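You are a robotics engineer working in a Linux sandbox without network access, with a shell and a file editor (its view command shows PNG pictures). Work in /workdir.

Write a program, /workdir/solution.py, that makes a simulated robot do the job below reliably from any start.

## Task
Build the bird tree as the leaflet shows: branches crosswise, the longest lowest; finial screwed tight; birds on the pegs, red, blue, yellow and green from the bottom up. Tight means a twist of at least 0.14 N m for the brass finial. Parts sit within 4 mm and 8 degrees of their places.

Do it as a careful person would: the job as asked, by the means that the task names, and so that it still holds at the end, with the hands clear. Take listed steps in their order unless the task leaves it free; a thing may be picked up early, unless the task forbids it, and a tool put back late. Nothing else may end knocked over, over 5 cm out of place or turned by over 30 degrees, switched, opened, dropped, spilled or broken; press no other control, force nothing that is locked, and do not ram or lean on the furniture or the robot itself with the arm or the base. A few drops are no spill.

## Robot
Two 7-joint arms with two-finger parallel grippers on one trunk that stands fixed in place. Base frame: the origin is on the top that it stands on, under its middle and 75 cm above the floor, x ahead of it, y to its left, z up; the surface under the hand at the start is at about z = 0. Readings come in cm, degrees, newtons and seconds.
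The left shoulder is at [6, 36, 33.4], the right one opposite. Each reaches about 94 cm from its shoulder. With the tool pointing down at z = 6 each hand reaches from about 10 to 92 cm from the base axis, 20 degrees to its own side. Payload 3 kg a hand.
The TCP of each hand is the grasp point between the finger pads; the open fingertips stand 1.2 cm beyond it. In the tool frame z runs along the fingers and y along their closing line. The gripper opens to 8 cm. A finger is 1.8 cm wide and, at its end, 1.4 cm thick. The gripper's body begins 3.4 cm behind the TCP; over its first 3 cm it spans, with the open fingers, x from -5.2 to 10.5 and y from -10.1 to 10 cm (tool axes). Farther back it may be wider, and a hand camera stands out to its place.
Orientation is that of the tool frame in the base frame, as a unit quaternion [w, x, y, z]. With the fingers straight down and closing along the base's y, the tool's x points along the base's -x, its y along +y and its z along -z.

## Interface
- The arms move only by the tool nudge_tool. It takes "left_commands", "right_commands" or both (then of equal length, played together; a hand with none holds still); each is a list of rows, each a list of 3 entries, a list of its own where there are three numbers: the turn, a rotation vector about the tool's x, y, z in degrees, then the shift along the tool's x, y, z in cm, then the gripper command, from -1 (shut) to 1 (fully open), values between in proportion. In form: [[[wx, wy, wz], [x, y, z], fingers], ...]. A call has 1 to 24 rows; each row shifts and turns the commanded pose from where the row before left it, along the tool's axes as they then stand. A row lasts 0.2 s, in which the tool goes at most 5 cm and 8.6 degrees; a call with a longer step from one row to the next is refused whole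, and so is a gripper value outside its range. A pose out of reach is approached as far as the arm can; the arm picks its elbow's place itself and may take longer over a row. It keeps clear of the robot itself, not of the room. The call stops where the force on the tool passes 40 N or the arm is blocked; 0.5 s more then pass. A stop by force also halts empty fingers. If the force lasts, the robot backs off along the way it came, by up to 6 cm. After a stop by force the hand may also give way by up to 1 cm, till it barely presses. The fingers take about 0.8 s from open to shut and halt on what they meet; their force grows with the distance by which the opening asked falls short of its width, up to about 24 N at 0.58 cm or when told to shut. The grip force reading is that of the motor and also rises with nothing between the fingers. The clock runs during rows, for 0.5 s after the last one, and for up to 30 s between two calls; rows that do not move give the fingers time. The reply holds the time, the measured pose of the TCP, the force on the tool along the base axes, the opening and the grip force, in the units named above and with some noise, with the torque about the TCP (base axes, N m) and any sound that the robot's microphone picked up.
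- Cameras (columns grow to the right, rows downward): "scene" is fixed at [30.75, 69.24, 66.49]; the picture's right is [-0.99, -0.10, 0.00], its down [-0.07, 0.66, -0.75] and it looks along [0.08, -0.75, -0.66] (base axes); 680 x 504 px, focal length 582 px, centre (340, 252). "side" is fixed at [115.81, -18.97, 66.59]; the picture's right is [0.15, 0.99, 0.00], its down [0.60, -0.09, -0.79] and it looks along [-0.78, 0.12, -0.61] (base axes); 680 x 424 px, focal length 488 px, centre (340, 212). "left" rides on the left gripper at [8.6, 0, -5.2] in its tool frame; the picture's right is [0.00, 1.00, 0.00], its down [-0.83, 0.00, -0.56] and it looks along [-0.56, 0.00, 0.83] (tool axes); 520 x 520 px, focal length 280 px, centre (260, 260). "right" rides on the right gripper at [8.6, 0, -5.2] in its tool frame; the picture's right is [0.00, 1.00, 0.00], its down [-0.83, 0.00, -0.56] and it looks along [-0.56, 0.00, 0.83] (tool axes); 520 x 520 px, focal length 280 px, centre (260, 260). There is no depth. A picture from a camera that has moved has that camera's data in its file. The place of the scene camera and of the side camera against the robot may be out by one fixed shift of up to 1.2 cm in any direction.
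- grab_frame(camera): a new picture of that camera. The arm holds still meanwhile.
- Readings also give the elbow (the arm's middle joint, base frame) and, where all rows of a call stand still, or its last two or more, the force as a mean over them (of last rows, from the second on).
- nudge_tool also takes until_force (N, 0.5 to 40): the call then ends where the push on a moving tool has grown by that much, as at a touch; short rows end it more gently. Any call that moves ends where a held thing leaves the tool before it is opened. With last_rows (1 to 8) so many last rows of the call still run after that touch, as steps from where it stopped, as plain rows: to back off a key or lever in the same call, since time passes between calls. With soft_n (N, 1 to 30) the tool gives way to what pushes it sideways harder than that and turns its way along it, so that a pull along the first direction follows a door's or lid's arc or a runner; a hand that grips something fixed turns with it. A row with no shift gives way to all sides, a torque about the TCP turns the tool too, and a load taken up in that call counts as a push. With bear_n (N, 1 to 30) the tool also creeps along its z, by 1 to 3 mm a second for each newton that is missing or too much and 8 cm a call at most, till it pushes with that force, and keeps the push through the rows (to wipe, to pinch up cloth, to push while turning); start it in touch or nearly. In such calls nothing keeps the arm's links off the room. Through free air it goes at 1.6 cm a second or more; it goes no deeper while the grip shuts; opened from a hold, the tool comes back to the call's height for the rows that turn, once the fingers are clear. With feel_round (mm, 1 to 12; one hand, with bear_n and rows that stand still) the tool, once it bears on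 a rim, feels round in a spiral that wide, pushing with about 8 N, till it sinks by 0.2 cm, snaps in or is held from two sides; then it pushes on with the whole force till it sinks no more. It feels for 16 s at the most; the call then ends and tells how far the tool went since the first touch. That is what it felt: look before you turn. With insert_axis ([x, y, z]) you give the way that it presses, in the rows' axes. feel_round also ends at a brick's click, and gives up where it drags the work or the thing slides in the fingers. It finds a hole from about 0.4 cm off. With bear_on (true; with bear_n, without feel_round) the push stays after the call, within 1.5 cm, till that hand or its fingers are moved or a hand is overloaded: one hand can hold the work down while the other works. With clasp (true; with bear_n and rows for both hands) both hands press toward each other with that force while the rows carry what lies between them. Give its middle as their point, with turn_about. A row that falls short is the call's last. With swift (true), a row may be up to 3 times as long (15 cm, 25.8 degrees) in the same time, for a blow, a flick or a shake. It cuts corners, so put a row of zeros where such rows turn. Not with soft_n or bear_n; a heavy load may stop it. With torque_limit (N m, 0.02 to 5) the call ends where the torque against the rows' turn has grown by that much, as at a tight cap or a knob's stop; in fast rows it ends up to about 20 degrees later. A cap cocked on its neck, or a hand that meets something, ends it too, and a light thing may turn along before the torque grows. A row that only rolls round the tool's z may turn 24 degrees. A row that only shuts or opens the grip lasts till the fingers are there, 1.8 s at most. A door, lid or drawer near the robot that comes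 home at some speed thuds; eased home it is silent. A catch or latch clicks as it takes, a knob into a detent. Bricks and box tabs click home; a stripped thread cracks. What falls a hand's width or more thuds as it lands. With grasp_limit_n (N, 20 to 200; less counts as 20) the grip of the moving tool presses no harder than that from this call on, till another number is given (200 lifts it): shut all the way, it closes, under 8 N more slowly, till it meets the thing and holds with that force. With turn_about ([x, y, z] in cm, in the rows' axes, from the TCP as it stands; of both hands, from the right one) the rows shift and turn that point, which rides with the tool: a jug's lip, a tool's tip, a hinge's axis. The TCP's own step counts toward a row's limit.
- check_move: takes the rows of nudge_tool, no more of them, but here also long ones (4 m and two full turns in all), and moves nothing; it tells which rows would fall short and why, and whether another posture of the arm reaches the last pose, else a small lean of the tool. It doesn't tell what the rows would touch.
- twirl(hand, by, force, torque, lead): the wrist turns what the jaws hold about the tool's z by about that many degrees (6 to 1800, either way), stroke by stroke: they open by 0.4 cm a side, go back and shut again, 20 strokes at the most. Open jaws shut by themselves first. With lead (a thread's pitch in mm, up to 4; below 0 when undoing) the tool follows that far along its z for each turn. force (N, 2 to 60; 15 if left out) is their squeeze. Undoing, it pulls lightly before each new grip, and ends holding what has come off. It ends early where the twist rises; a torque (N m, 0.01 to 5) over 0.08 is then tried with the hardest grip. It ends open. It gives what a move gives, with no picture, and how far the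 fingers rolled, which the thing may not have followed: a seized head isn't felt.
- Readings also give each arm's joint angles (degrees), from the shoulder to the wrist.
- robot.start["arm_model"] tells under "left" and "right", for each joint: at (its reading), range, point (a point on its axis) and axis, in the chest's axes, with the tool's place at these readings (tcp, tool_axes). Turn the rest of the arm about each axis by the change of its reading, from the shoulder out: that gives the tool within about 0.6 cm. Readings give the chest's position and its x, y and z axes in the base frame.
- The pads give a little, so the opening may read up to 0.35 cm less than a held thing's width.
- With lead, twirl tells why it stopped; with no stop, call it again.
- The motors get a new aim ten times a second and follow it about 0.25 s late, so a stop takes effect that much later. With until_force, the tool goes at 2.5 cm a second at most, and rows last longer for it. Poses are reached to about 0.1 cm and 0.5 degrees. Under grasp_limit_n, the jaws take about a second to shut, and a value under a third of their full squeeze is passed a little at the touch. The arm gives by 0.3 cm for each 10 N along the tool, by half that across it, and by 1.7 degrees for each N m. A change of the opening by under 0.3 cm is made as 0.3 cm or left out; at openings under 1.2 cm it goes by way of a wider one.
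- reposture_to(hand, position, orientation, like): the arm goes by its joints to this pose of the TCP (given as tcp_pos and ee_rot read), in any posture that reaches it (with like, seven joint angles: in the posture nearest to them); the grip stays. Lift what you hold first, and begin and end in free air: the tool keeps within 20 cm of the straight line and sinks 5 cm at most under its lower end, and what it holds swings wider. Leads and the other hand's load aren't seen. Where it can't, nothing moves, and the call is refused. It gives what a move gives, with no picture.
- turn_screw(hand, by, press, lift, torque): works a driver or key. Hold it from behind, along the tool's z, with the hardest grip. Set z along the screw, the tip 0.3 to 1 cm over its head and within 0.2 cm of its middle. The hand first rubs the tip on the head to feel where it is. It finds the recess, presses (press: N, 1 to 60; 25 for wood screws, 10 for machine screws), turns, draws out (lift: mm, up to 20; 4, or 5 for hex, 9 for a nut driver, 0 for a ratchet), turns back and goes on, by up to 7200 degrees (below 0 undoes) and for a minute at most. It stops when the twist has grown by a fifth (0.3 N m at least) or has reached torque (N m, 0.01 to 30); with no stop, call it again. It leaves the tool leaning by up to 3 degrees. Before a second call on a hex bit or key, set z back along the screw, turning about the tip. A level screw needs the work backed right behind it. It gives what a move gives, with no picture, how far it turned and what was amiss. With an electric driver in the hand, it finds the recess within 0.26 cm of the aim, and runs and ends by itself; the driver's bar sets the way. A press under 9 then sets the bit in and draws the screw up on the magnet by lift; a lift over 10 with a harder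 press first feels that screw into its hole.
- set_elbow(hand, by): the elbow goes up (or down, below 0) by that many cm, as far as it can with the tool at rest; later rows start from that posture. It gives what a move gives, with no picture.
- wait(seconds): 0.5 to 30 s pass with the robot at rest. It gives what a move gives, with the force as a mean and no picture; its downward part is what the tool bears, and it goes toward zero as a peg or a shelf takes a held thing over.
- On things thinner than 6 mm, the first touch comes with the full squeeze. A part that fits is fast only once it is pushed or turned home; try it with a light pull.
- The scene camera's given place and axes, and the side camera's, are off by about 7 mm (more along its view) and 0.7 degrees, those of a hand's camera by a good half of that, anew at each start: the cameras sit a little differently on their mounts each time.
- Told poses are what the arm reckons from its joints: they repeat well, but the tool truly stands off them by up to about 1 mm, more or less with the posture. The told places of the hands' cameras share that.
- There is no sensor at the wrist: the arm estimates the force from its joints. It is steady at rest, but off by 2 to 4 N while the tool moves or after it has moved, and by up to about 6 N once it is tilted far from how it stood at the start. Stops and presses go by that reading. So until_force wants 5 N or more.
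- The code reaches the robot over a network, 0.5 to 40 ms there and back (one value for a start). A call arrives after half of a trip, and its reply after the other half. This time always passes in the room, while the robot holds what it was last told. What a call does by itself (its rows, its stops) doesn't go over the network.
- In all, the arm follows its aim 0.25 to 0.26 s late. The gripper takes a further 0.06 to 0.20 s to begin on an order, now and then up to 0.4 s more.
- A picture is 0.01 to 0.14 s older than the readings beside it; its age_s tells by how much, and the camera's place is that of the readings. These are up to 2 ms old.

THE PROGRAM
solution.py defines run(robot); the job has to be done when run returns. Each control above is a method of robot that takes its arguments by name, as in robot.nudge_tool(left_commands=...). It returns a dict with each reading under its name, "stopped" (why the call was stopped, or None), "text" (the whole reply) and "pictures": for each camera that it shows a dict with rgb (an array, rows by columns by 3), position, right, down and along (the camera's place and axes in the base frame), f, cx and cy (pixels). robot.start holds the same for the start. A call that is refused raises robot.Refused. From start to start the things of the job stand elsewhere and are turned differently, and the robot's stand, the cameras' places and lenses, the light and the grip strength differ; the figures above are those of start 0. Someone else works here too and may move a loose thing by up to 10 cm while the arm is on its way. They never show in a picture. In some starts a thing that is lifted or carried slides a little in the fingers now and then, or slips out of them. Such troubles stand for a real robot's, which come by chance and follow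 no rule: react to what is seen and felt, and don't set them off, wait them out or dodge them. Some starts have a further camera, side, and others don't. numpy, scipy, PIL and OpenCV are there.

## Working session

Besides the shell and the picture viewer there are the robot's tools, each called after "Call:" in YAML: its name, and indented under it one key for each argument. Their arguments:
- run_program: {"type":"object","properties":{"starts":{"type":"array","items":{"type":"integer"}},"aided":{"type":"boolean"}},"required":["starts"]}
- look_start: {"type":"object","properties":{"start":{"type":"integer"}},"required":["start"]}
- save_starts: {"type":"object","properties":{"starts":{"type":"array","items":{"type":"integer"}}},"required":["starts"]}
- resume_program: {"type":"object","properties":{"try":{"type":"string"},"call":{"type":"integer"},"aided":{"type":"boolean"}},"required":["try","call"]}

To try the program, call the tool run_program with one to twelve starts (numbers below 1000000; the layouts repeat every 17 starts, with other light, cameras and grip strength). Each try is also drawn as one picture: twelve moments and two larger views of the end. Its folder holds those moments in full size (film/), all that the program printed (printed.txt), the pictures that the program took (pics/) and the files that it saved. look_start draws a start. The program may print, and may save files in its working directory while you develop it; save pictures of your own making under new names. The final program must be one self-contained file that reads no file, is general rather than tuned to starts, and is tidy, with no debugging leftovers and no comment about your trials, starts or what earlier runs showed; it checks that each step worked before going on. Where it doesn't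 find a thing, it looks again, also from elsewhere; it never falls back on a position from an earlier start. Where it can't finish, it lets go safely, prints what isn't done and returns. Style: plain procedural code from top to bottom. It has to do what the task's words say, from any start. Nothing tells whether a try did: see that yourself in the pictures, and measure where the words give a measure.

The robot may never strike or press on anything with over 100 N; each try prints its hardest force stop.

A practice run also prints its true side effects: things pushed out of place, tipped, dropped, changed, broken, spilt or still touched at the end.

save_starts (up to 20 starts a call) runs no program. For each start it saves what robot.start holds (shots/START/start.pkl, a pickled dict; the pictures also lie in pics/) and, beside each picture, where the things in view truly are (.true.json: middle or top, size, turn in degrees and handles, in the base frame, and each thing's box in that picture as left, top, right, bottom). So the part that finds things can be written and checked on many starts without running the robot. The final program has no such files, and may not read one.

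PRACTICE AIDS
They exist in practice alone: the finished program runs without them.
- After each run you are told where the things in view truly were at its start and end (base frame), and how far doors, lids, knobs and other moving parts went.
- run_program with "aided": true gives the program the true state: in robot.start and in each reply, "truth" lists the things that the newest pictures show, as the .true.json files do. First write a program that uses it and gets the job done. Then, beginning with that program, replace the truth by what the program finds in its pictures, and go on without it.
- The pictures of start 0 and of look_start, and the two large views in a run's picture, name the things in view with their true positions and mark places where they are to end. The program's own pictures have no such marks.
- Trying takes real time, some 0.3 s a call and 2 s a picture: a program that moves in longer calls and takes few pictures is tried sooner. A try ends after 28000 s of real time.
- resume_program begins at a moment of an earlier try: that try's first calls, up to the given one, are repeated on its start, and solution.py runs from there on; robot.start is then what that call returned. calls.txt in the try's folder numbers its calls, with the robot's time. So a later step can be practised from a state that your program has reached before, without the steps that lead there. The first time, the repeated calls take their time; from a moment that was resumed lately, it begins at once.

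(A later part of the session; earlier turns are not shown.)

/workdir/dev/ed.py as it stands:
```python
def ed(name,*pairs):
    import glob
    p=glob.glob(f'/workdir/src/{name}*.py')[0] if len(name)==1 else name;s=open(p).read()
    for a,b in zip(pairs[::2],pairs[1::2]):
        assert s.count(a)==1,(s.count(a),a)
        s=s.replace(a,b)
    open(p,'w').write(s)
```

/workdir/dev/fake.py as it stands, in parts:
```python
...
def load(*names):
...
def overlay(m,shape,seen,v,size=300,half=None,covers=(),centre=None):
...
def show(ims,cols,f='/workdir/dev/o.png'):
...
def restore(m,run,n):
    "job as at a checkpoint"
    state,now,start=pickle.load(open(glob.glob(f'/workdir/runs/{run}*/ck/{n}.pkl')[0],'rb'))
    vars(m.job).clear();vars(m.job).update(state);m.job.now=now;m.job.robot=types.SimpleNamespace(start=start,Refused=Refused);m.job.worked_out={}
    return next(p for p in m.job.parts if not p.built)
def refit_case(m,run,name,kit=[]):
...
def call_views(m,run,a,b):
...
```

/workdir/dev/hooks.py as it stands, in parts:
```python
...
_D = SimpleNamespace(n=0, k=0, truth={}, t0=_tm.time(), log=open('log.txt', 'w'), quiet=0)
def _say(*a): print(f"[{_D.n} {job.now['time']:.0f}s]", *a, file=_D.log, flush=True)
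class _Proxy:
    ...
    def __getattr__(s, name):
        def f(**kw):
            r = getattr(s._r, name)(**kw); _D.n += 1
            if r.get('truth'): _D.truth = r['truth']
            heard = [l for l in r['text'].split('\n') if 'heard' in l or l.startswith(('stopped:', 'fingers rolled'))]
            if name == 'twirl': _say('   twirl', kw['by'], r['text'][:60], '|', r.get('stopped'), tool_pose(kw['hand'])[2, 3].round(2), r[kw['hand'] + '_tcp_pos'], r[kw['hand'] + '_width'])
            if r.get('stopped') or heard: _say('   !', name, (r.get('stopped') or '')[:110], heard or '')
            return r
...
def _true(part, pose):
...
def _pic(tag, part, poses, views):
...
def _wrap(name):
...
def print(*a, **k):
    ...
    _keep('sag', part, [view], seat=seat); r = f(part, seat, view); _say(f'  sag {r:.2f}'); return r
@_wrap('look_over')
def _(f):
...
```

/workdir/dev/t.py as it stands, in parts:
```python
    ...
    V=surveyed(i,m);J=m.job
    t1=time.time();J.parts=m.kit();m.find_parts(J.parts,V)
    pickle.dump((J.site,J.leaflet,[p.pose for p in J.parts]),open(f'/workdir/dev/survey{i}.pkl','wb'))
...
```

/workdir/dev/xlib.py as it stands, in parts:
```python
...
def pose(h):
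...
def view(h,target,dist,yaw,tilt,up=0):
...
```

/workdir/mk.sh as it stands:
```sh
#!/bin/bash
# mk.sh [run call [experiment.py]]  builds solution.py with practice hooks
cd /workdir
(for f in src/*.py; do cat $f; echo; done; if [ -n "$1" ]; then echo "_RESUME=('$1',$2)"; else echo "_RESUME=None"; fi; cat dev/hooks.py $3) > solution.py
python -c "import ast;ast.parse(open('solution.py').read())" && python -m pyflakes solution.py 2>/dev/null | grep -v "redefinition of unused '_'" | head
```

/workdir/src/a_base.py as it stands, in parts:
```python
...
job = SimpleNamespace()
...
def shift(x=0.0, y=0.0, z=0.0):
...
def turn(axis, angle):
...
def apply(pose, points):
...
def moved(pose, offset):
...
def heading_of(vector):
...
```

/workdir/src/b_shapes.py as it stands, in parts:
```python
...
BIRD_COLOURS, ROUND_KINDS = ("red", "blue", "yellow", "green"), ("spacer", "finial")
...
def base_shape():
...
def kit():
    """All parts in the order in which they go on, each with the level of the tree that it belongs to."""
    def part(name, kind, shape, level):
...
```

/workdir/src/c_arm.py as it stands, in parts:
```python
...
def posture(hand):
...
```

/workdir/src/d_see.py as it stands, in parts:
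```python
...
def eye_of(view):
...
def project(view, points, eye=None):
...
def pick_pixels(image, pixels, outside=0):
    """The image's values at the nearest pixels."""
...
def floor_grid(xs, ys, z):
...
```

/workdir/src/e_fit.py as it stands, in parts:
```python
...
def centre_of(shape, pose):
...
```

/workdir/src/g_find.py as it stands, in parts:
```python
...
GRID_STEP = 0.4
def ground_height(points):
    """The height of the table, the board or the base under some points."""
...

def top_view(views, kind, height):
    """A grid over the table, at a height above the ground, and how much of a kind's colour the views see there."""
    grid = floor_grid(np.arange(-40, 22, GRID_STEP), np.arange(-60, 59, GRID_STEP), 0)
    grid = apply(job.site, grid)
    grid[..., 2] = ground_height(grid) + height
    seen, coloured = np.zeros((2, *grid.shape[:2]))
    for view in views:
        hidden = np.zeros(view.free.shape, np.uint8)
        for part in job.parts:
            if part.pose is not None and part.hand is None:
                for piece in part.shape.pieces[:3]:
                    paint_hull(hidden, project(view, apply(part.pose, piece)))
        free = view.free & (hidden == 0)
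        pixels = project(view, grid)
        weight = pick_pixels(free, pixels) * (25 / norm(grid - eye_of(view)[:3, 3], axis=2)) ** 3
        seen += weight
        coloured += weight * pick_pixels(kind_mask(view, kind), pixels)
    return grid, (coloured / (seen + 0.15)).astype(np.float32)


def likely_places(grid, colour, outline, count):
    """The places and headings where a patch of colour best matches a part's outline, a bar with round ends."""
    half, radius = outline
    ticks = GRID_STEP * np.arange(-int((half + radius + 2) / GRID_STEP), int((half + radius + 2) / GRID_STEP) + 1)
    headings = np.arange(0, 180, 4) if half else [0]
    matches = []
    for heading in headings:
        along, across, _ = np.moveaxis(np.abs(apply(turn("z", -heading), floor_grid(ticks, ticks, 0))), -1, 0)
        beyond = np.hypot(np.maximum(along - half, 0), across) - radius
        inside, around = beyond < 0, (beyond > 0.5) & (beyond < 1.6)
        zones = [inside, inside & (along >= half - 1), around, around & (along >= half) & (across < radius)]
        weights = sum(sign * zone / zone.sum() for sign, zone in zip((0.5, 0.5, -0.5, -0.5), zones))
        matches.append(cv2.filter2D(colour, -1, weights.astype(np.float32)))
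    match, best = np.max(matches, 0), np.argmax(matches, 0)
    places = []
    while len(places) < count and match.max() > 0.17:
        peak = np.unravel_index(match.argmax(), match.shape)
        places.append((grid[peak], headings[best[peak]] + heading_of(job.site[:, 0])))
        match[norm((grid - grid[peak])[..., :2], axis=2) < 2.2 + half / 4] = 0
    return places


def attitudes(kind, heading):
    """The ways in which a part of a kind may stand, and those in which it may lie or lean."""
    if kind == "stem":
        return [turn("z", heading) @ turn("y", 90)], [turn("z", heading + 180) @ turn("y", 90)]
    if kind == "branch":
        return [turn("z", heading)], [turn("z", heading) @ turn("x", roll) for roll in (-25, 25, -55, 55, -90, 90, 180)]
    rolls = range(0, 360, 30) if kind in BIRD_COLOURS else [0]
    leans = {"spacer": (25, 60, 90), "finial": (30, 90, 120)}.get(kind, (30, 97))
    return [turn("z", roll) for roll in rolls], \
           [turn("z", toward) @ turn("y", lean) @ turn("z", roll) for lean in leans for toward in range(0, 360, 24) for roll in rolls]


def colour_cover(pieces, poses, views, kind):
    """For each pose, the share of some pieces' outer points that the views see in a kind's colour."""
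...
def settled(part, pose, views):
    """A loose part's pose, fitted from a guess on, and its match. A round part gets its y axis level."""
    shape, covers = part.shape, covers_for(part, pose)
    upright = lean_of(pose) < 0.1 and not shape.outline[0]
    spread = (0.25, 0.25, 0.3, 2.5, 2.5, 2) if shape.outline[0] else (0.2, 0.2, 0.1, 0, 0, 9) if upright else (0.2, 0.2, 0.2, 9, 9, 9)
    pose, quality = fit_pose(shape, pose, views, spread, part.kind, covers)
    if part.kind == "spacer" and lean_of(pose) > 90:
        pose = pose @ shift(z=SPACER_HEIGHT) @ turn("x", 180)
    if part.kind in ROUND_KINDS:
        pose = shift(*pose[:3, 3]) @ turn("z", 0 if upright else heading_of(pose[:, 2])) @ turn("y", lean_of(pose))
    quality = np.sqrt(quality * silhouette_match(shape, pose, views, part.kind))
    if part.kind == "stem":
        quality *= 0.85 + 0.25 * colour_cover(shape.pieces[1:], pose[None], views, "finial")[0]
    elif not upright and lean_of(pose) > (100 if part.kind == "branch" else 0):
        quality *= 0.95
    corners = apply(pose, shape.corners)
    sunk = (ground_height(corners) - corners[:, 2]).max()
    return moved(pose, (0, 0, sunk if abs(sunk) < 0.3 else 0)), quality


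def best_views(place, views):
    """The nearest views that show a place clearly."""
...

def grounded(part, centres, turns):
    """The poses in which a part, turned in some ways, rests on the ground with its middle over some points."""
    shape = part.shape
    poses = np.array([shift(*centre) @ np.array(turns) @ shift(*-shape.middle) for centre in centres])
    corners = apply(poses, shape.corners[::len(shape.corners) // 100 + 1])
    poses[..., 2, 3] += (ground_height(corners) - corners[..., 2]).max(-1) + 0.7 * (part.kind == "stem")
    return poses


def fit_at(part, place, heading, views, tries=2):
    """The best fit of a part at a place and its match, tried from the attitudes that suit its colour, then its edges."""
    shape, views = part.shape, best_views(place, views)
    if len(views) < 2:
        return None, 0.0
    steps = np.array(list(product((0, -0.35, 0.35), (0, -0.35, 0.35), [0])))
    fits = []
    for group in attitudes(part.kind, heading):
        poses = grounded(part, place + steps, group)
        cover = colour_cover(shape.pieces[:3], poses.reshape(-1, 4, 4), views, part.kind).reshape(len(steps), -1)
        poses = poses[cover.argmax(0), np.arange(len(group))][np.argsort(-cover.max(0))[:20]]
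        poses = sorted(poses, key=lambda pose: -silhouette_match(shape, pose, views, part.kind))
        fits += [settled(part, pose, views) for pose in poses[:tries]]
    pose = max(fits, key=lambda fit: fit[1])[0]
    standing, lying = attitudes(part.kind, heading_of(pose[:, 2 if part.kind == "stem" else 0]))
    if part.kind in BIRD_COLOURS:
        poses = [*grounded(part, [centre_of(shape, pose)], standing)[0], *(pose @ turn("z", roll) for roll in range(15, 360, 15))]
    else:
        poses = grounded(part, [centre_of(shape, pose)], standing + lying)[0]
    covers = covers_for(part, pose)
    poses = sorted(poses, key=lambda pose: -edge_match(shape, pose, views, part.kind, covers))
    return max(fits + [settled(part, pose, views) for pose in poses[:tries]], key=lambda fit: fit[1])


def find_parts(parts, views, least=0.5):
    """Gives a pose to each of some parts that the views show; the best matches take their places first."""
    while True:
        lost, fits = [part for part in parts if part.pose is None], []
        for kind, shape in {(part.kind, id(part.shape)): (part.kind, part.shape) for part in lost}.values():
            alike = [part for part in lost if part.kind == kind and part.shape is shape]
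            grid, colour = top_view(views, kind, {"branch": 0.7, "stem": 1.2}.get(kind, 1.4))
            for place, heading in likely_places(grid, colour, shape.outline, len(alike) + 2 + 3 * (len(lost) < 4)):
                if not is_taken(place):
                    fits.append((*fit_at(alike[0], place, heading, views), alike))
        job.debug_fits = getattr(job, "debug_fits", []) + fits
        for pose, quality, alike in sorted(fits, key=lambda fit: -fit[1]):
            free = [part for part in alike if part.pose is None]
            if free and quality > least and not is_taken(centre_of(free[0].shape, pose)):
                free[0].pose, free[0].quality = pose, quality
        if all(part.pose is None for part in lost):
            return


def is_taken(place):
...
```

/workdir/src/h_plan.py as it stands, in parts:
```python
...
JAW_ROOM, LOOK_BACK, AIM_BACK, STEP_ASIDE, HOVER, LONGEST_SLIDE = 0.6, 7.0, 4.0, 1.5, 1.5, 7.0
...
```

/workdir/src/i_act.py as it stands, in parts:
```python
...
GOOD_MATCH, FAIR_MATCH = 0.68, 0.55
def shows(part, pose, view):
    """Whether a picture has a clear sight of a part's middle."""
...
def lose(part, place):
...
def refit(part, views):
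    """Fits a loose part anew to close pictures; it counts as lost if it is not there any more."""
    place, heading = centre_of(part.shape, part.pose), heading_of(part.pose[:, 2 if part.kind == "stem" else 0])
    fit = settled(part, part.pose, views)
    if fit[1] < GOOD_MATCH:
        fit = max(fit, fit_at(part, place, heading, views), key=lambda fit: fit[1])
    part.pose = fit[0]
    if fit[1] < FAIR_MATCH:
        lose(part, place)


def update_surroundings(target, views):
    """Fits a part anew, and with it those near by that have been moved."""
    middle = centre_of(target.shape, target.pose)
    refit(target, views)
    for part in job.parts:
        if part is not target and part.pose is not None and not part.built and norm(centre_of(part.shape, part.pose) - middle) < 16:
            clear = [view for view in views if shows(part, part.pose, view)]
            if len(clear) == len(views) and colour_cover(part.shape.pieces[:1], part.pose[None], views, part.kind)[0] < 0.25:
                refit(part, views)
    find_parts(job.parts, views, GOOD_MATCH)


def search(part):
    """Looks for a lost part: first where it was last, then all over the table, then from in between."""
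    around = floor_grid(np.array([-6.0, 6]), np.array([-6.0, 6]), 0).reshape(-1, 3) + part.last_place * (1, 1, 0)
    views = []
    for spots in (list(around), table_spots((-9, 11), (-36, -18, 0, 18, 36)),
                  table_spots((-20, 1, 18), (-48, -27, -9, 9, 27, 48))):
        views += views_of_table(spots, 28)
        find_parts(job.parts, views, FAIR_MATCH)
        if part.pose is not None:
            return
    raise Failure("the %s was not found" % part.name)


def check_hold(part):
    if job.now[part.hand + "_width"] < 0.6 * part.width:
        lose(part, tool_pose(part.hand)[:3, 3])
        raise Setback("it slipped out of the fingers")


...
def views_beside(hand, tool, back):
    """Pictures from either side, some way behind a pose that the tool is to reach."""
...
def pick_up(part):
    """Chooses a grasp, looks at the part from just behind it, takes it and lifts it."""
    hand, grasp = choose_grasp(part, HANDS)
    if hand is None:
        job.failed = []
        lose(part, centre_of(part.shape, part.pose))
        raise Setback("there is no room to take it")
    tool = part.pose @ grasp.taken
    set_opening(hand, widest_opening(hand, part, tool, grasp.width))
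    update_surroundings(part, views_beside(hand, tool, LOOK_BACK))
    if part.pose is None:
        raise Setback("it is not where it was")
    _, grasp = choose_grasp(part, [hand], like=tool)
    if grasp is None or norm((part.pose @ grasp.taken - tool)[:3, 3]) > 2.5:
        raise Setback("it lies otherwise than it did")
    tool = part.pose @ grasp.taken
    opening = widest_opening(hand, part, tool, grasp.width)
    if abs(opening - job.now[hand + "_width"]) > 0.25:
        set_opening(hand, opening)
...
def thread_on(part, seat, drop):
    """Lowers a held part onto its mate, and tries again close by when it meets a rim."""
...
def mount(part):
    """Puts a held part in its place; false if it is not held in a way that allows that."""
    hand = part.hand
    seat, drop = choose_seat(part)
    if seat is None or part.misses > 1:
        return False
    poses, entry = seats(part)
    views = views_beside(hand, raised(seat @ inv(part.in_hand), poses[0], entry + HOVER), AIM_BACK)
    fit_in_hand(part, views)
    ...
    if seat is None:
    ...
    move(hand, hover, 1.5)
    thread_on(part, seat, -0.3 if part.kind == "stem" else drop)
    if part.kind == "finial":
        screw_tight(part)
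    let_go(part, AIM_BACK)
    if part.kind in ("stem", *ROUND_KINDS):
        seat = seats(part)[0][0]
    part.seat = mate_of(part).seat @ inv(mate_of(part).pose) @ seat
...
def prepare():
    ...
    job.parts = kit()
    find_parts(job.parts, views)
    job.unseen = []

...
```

```bash
cd /workdir/dev; cp -r ../src /workdir/dev/src_bak1; cat > p1.py <<'EOF'
from ed import ed
ed('g',
'''def top_view(views, kind, height):
    """A grid over the table, at a height above the ground, and how much of a kind's colour the views see there."""
    grid = floor_grid(np.arange(-40, 22, GRID_STEP), np.arange(-60, 59, GRID_STEP), 0)
    grid = apply(job.site, grid)
    grid[..., 2] = ground_height(grid) + height
''','''def top_view(views, kind, lift):
    """A grid over the table, and how much of a kind's colour the views see there on parts lifted off the ground.

    Known parts are left out, but not wholly if a lifted part may lie across them.
    """
    grid = apply(job.site, floor_grid(np.arange(-40, 22, GRID_STEP), np.arange(-60, 59, GRID_STEP), 0))
    grid[..., 2] = ground_height(grid) + {"branch": 0.7, "stem": 1.2}.get(kind, 1.4) + lift
''',
'''        free = view.free & (hidden == 0)
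        pixels = project(view, grid)
        weight = pick_pixels(free, pixels) * (25''','''        trust = view.free * np.where(hidden, 0.04 * (lift > 0), 1)
        pixels = project(view, grid)
        weight = pick_pixels(trust, pixels) * (25''',
'''    """The places and headings where a patch of colour best matches a part's outline, a bar with round ends."""''',
'''    """The vacant places and headings where a patch of colour best matches a part's outline, a bar with round ends."""''',
'''        places.append((grid[peak], headings[best[peak]] + heading_of(job.site[:, 0])))
''','''        if not is_taken(grid[peak]):
            places.append((grid[peak], headings[best[peak]] + heading_of(job.site[:, 0])))
''',
'''def attitudes(kind, heading):
    """The ways in which a part of a kind may stand, and those in which it may lie or lean."""
    if kind == "stem":
        return [turn("z", heading) @ turn("y", 90)], [turn("z", heading + 180) @ turn("y", 90)]
    if kind == "branch":
        return [turn("z", heading)], [turn("z", heading) @ turn("x", roll) for roll in (-25, 25, -55, 55, -90, 90, 180)]
''','''def attitudes(kind, heading, slopes):
    """The ways in which a part of a kind may stand, and those in which it may lie or lean; a long one may slope."""
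    lines = [turn("z", heading) @ turn("y", -slope) for slope in slopes]
    if kind == "stem":
        return [line @ turn("y", 90) for line in lines], [line @ turn("y", -90) for line in lines]
    if kind == "branch":
        return lines, [line @ turn("x", roll) for line in lines for roll in (-25, 25, -55, 55, -90, 90, -149, 149, 180)]
''',
'''def grounded(part, centres, turns):
    """The poses in which a part, turned in some ways, rests on the ground with its middle over some points."""
    shape = part.shape
    poses = np.array([shift(*centre) @ np.array(turns) @ shift(*-shape.middle) for centre in centres])
    corners = apply(poses, shape.corners[::len(shape.corners) // 100 + 1])
    poses[..., 2, 3] += (ground_height(corners) - corners[..., 2]).max(-1) + 0.7 * (part.kind == "stem")
    return poses


def fit_at(part, place, heading, views, tries=2):
    """The best fit of a part at a place and its match, tried from the attitudes that suit its colour, then its edges."""
    shape, views = part.shape, best_views(place, views)
    if len(views) < 2:
        return None, 0.0
    steps = np.array(list(product((0, -0.35, 0.35), (0, -0.35, 0.35), [0])))
    fits = []
    for group in attitudes(part.kind, heading):
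        poses = grounded(part, place + steps, group)
        cover = colour_cover(shape.pieces[:3], poses.reshape(-1, 4, 4), views, part.kind).reshape(len(steps), -1)
''','''def clearance(shape, poses):
    """How high a shape floats above the ground in some poses."""
    corners = apply(poses, shape.corners[::len(shape.corners) // 150 + 1])
    return (corners[..., 2] - ground_height(corners)).min(-1)


def grounded(shape, centres, turns, lifts):
    """The poses in which a shape, turned in some ways, is some lifts off the ground with its middle over some points."""
    poses = np.array([shift(*centre) @ np.array(turns) @ shift(*-shape.middle) for centre in centres])
    poses[..., 2, 3] -= clearance(shape, poses)
    return np.concatenate([shift(z=lift) @ poses for lift in lifts])


def long_axis(part, pose):
    """The heading and the slope of a long part."""
    axis = pose[:3, 2 if part.kind == "stem" else 0]
    return heading_of(axis), np.degrees(np.arcsin(axis[2]))


def fit_at(part, place, heading, views, lifted=False):
    """The best fit of a part at a place and its match, tried from the attitudes that suit its colour, then its edges.

    A lifted part may lie on other things.
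    """
    shape, views = part.shape, best_views(place, views)
    if len(views) < 2:
        return None, 0.0
    steps = np.array(list(product((0, -0.35, 0.35), (0, -0.35, 0.35), [0])))
    lifts = (0, 0.5, 1, 1.7) if lifted else (0.7, 0) if part.kind == "stem" else [0]
    fits, tries = [], 2 + lifted
    for group in attitudes(part.kind, heading, np.arange(-18, 19, 4.5) if lifted else [0]):
        poses = grounded(shape, place + steps, group, lifts)
        cover = np.array([colour_cover(shape.pieces[:3], some, views, part.kind) for some in poses])
''',
'''    standing, lying = attitudes(part.kind, heading_of(pose[:, 2 if part.kind == "stem" else 0]))
    if part.kind in BIRD_COLOURS:
        poses = [*grounded(part, [centre_of(shape, pose)], standing)[0], *(pose @ turn("z", roll) for roll in range(15, 360, 15))]
    else:
        poses = grounded(part, [centre_of(shape, pose)], standing + lying)[0]
''','''    heading, slope = long_axis(part, pose)
    standing, lying = attitudes(part.kind, heading, [slope])
    lifts = [max(clearance(shape, pose), 0) if lifted or part.kind == "stem" else 0]
    if part.kind in BIRD_COLOURS:
        poses = [*grounded(shape, [centre_of(shape, pose)], standing, lifts)[0],
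                 *(pose @ turn("z", roll) for roll in range(15, 360, 15))]
    else:
        poses = grounded(shape, [centre_of(shape, pose)], standing + lying, lifts)[0]
''',
'''    corners = apply(pose, shape.corners)
    sunk = (ground_height(corners) - corners[:, 2]).max()
    return moved(pose, (0, 0, sunk if abs(sunk) < 0.3 else 0)), quality
''','''    height = clearance(shape, pose)
    return moved(pose, (0, 0, -height if abs(height) < 0.3 else 0)), quality
''',
'''def find_parts(parts, views, least=0.5):''','''def find_parts(parts, views, least=0.5, lift=0.0):''',
'''            grid, colour = top_view(views, kind, {"branch": 0.7, "stem": 1.2}.get(kind, 1.4))
''','''            grid, colour = top_view(views, kind, lift)
''',
'''                if not is_taken(place):
                    fits.append((*fit_at(alike[0], place, heading, views), alike))
''','''                fits.append((*fit_at(alike[0], place, heading, views, lift > 0), alike))
''')
ed('i','''    place, heading = centre_of(part.shape, part.pose), heading_of(part.pose[:, 2 if part.kind == "stem" else 0])
    fit = settled(part, part.pose, views)
    if fit[1] < GOOD_MATCH:
        fit = max(fit, fit_at(part, place, heading, views), key=lambda fit: fit[1])
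''','''    place, heading = centre_of(part.shape, part.pose), long_axis(part, part.pose)[0]
    fit = settled(part, part.pose, views)
    if fit[1] < GOOD_MATCH:
        lifted = clearance(part.shape, part.pose) > 0.5 and part.kind != "stem"
        fit = max(fit, fit_at(part, place, heading, views, lifted), key=lambda fit: fit[1])
''')
EOF
PYTHONPATH=. python p1.py
cat > d9.py <<'EOF'
from fake import *
import time
np.set_printoptions(precision=2,suppress=True,linewidth=170)
m=load();p=restore(m,'015_start31',427);m.lose(p,p.pose[:3,3]);m.job.now['right_width']=8
V=call_views(m,'015_start31',429,438);print(len(V))
for lift in (0,1.1):
    t=time.time();m.job.debug_fits=[];m.find_parts(m.job.parts,V,.55,lift)
    print(lift,time.time()-t,[(None if f[0] is None else f[0][:3,3].round(1),round(f[1],2)) for f in m.job.debug_fits])
show([overlay(m,p.shape,np.linalg.inv(m.eye_of(v))@p.pose,v,400) for v in V],2)
EOF
OMP_NUM_THREADS=1 python d9.py
```

```text
4Traceback (most recent call last):
  File "/workdir/dev/d9.py", line 7, in <module>
    t=time.time();m.job.debug_fits=[];m.find_parts(m.job.parts,V,.55,lift)
                                      ~~~~~~~~~~~~^^^^^^^^^^^^^^^^^^^^^^^^
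  File "/workdir/src/g_find.py", line 210, in find_parts
    fits.append((*fit_at(alike[0], place, heading, views, lift > 0), alike))
                  ~~~~~~^^^^^^^^^^^^^^^^^^^^^^^^^^^^^^^^^^^^^^^^^^^
  File "/workdir/src/g_find.py", line 187, in fit_at
    fits += [settled(part, pose, views) for pose in poses[:tries]]
             ~~~~~~~^^^^^^^^^^^^^^^^^^^
  File "/workdir/src/g_find.py", line 129, in settled
    pose, quality = fit_pose(shape, pose, views, spread, part.kind, covers)
                    ~~~~~~~~^^^^^^^^^^^^^^^^^^^^^^^^^^^^^^^^^^^^^^^^^^^^^^^
  File "/workdir/src/e_fit.py", line 188, in fit_pose
    numbers, quality, amount = fit_edges(shape, placing, 7, views, kind, covers)
                               ~~~~~~~~~^^^^^^^^^^^^^^^^^^^^^^^^^^^^^^^^^^^^^^^^
  File "/workdir/src/e_fit.py", line 112, in fit_edges
    found = measure_edges(shape, placing, guess, views, kind, covers, reach)
  File "/workdir/src/e_fit.py", line 78, in measure_edges
    point, normal, weight, outline = visible_edges(shape, view, seen, covers(view))
                                     ~~~~~~~~~~~~~^^^^^^^^^^^^^^^^^^^^^^^^^^^^^^^^^
  File "/workdir/src/e_fit.py", line 37, in visible_edges
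    far_rim = (shape.piece < 0) & ~front & through_bore(shape, eye)
                                           ~~~~~~~~~~~~^^^^^^^^^^^^
  File "/workdir/src/e_fit.py", line 26, in through_bore
    return norm((point + along * (eye - point))[:, :2], axis=1) < shape.bore - 0.08
                                                                  ^^^^^^^^^^
AttributeError: 'types.SimpleNamespace' object has no attribute 'bore'. Did you mean: 'boxes'?
```

```bash
cd /workdir/dev; python - <<'EOF'
from ed import ed
ed('fake.py',"    return next(p for p in m.job.parts if not p.built)","""    for p,k in zip(m.job.parts,m.kit()): p.shape=k.shape;p.swelling=getattr(p,'swelling',None);p.misses=getattr(p,'misses',0)
    m.job.base.shape=m.base_shape()
    return next(p for p in m.job.parts if not p.built)""")
EOF
OMP_NUM_THREADS=1 python d9.py
```

```text
4
0 4.883614778518677 [(array([ 56.5, -54.1,   2.8]), np.float64(0.34)), (array([ 63.4, -43.6,   1.8]), np.float64(0.19)), (array([ 63.3, -50.4,   1.9]), np.float64(0.2)), (array([ 52. , -60.6,   1.2]), np.float64(0.17)), (array([ 59.9, -54.8,   0.8]), np.float64(0.26)), (array([ 47.8, -45.9,   1.3]), np.float64(0.17))]
1.1 7.95440149307251 [(array([ 53.4, -44.5,   2.1]), np.float64(0.7)), (array([ 61.5, -42.3,   2.8]), np.float64(0.22)), (array([ 57.1, -56.1,   2.1]), np.float64(0.36)), (array([ 64.2, -45.7,   2.2]), np.float64(0.18)), (array([ 55. , -28. ,   2.2]), np.float64(0.21)), (array([ 66.1, -52.7,   3.7]), np.float64(0.16))]
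```

View /workdir/dev/o.png

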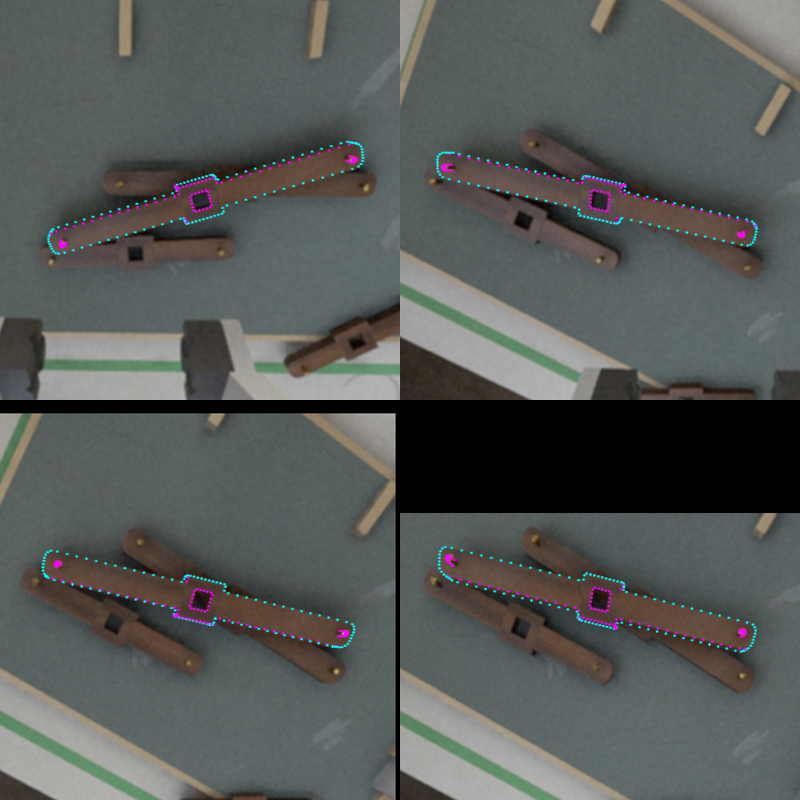

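```bash
cd /workdir/dev; cat > p1.py <<'EOF'
from ed import ed
ed('g',
'''def find_parts(parts, views, least=0.5, lift=0.0):
    """Gives a pose to each of some parts that the views show; the best matches take their places first."""
    while True:
        lost, fits = [part for part in parts if part.pose is None], []
        for kind, shape in {(part.kind, id(part.shape)): (part.kind, part.shape) for part in lost}.values():
            alike = [part for part in lost if part.kind == kind and part.shape is shape]
            grid, colour = top_view(views, kind, lift)
            for place, heading in likely_places(grid, colour, shape.outline, len(alike) + 2 + 3 * (len(lost) < 4)):
                fits.append((*fit_at(alike[0], place, heading, views, lift > 0), alike))
''','''def find_parts(views, least, lifts=(0,)):
    """Gives a pose to each lost part that the views show; the best matches take their places first."""
    while True:
        lost, fits = [part for part in job.parts if part.pose is None], []
        groups = {}
        for part in lost:
            groups.setdefault((part.kind, id(part.shape)), []).append(part)
        for alike, lift in product(groups.values(), lifts):
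            part, count = alike[0], len(alike) + 2 + 3 * (len(lost) < 4 and not lift)
            for place, heading in likely_places(*top_view(views, part.kind, lift), part.shape.outline, count):
                fits.append((*fit_at(part, place, heading, views, lift > 0), alike))
''',
'''    height = clearance(shape, pose)
''','''    height = clearance(shape, pose)
    if abs(height) > 0.3 and not shape.outline[0]:
        quality *= 0.93
''')
ed('i','''    if fit[1] < GOOD_MATCH:
        lifted = clearance(part.shape, part.pose) > 0.5 and part.kind != "stem"
        fit = max(fit, fit_at(part, place, heading, views, lifted), key=lambda fit: fit[1])
''','''    for enough, lifted in ((GOOD_MATCH, False), (FAIR_MATCH + 0.05, True)):
        if fit[1] < enough:
            fit = max(fit, fit_at(part, place, heading, views, lifted), key=lambda fit: fit[1])
''',
'''def update_surroundings(target, views):
    """Fits a part anew, and with it those near by that have been moved."""
    middle = centre_of(target.shape, target.pose)
    refit(target, views)
    for part in job.parts:
        if part is not target and part.pose is not None and not part.built and norm(centre_of(part.shape, part.pose) - middle) < 16:
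            clear = [view for view in views if shows(part, part.pose, view)]
            if len(clear) == len(views) and colour_cover(part.shape.pieces[:1], part.pose[None], views, part.kind)[0] < 0.25:
                refit(part, views)
    find_parts(job.parts, views, GOOD_MATCH)
''','''def notice_changes(place, views):
    """Fits those loose parts near a place anew that the pictures do not show where they were."""
    for part in job.parts:
        if part.pose is not None and not part.built and norm((centre_of(part.shape, part.pose) - place)[:2]) < 16:
            clear = [view for view in views if shows(part, part.pose, view)]
            if len(clear) > 1 and colour_cover(part.shape.pieces[:1], part.pose[None], clear, part.kind)[0] < 0.25:
                refit(part, clear)
''',
'''        find_parts(job.parts, views, FAIR_MATCH)
''','''        notice_changes(part.last_place, views[:len(around)])
        find_parts(views, FAIR_MATCH, lifts=(0, 1.2))
''',
'''    update_surroundings(part, views_beside(hand, tool, LOOK_BACK))
''','''    views = views_beside(hand, tool, LOOK_BACK)
    refit(part, views)
    notice_changes(tool[:3, 3], views)
    find_parts(views, GOOD_MATCH)
''',
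'''    find_parts(job.parts, views)
''','''    find_parts(views, 0.5)
''',
'''def check_hold(part):
    if job.now[part.hand + "_width"] < 0.6 * part.width:
''','''def is_held(part):
    return job.now[part.hand + "_width"] > 0.6 * part.width


def check_hold(part):
    if not is_held(part):
''',
'''    thread_on(part, seat, -0.3 if part.kind == "stem" else drop)
''','''    try:
        thread_on(part, seat, -0.3 if part.kind == "stem" else drop)
    except Setback:
        if part.hand is None or is_held(part) or part.kind == "finial":
            raise
''')
ed('t.py','m.find_parts(J.parts,V)','m.find_parts(V,.5)')
ed('hooks.py','''            r = getattr(s._r, name)(**kw); _D.n += 1
''','''            if _tm.time() - _D.t0 > _LIMIT: raise RuntimeError('practice time limit')
            try: r = getattr(s._r, name)(**kw); _D.n += 1
            except s.Refused as e:
                _D.n += 1; _say('   REFUSED', name, str(e)[:90], kw.get('hand'), np.round(kw.get('like', 0)), 'from', posture(kw['hand']).round() if 'hand' in kw else ''); raise
''','''def _say(''','''_LIMIT = 4200
def _say(''',
'''@_wrap('look_over')''','''@_wrap('find_parts')
def _(f, views, least, *a, **k):
    lost = [p for p in job.parts if p.pose is None]; job.debug_fits = []; t = _tm.time(); f(views, least, *a, **k)
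    if 0 < len(lost) < 8:
        _say('  find', [(p.name, 'no' if p.pose is None else f'q{p.quality:.2f} {(inv(job.site) @ p.pose)[:3, 3]} {_true(p, p.pose)}') for p in lost], sorted([round(float(x[1]), 2) for x in job.debug_fits])[::-1][:4], f'[{_tm.time() - t:.0f}s]')
        for p in lost:
            if p.pose is not None: vs = best_views(centre_of(p.shape, p.pose), views); _pic('find', p, [p.pose] * len(vs), vs)
@_wrap('look_over')''')
EOF
PYTHONPATH=. python p1.py; grep -n "lose(part, tool_pose" -B6 -A3 ../src/i_act.py; grep -n "^ *[0-9]* .*refused\|efused" ../runs/015_start*/calls.txt | head -5; OMP_NUM_THREADS=1 timeout 560 python t.py 0 3 5 8 11 2>&1 | tail
```

```text
53-def is_held(part):
54-    return job.now[part.hand + "_width"] > 0.6 * part.width
55-
56-
57-def check_hold(part):
58-    if not is_held(part):
59:        lose(part, tool_pose(part.hand)[:3, 3])
60-        raise Setback("it slipped out of the fingers")
61-
62-
0 stem1 t33 minq 0.71 fin l0;
3 stem1 t41 minq 0.65 fin l0; blu q0.67 e0.1 l10/0 y0;
5 stem1 t33 minq 0.66 fin l0;
8 stem1 t34 minq 0.66 fin l0;
11 stem1 t35 minq 0.70 fin l0;
```

```bash
cd /workdir/runs; grep -l "refused" 015_*/log.txt; for d in $(grep -l "refused" 015_*/log.txt | cut -d/ -f1); do grep -c refused $d/log.txt; tail -1 $d/log.txt | cut -c1-60; tail -1 $d/calls.txt; done; cd ../dev; OMP_NUM_THREADS=1 timeout 570 python tp.py -q 5 8 9 11 12 2>&1 | tail -20
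```

```text
015_start17/log.txt
015_start27/log.txt
6
[1242 1772s] END real 3270 cpu 202 MB 414 []
1242 1771.8 s reposture_to
4
[719 1161s] END real 2165 cpu 175 MB 414 []
719 1161.2 s reposture_to
5 set-downs 1 time 41
8 second red b l0 [15.  6.] | r c10.9 w2.8 g5.6 (h164 t-22 r0 z2.2) -> DOWN (h-172 t-22 r-0 z3.4) lean0 | r c2.9 w2.8 g0.3 (h113 t-30 r0 z2.9) -> (h142 t-30 r0 z9.9) drop 0.0 mc1.2 [6s]
8 set-downs 3 time 52
9 second blue  l0 [ 6. 17.] | r c8.5 w3.5 g3.0 (h174 t-38 r7 z3.7) -> (h75 t-38 r7 z14.9) drop 0.0 mc3.9 [2s]
9 first green  l92 [-17.  27.] | r c11.4 w3.5 g3.0 (h178 t-28 r-2 z1.8) -> DOWN (h-122 t-28 r-2 z3.6) lean92 | r c5.3 w3.5 g1.8 (h-122 t0 r-17 z3.5) -> (h90 t-90 r7 z22.7) drop 0.0 mc2.2 [10s]
9 set-downs 3 time 54
11 set-downs 2 time 41
12 set-downs 1 time 36
```

```bash
cd /workdir/dev; OMP_NUM_THREADS=1 timeout 570 python tp.py -q 13 15 16 0 1 2 2>&1 | tail -20
```

```text
13 first green  l93 [-15.  15.] | r c9.8 w3.5 g1.8 (h176 t-6 r-13 z2.3) -> DOWN (h86 t-6 r-13 z3.6) lean93 | r c5.0 w3.5 g1.8 (h86 t2 r-13 z3.5) -> (h90 t-90 r7 z22.7) drop 0.0 mc1.9 [11s]
13 set-downs 2 time 43
15 set-downs 1 time 38
16 set-downs 2 time 40
0 12 cm branch l1 [16. -7.] | l c10.0 w0.4 g5.0 (h-7 t1 r-0 z2.5) -> DOWN (h105 t0 r0 z3.8) lean0 | r c2.6 w2.8 g0.3 (h-165 t-10 r0 z2.9) -> (h180 t-10 r0 z21.5) drop 0.0 mc1.2 [3s]
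0 set-downs 2 time 42
1 set-downs 1 time 44
2 first red bi l92 [-17.  21.] | l c13.6 w3.7 g5.5 (h-100 t-24 r-2 z1.8) -> DOWN (h-130 t-51 r-2 z3.5) lean92 | l c3.4 w2.8 g0.3 (h141 t2 r11 z3.5) -> (h-143 t-90 r0 z9.6) drop 0.0 mc2.0 [14s]
2 first blue b l93 [16. 32.] | l c15.5 w2.8 g5.6 (h-7 t18 r-15 z2.3) -> DOWN (h-135 t-57 r0 z3.2) lean18 | r c2.8 w2.8 g0.3 (h-59 t-15 r0 z3.0) -> (h-150 t-15 r0 z14.2) drop 0.0 mc1.2 [6s]
2 set-downs 3 time 59
```

```bash
cd /workdir/dev; python - <<'EOF'
from ed import ed
ed('hooks.py',"_D.n += 1; _say('   REFUSED'","_say('   REFUSED'")
EOF
cd ..; ./mk.sh; grep -n "REFUSED" solution.py | cut -c1-120; grep -c "" solution.py
```

```text
2001:                _say('   REFUSED', name, str(e)[:90], kw.get('hand'), np.round(kw.get('like', 0)), 'from', posture(
2139
```

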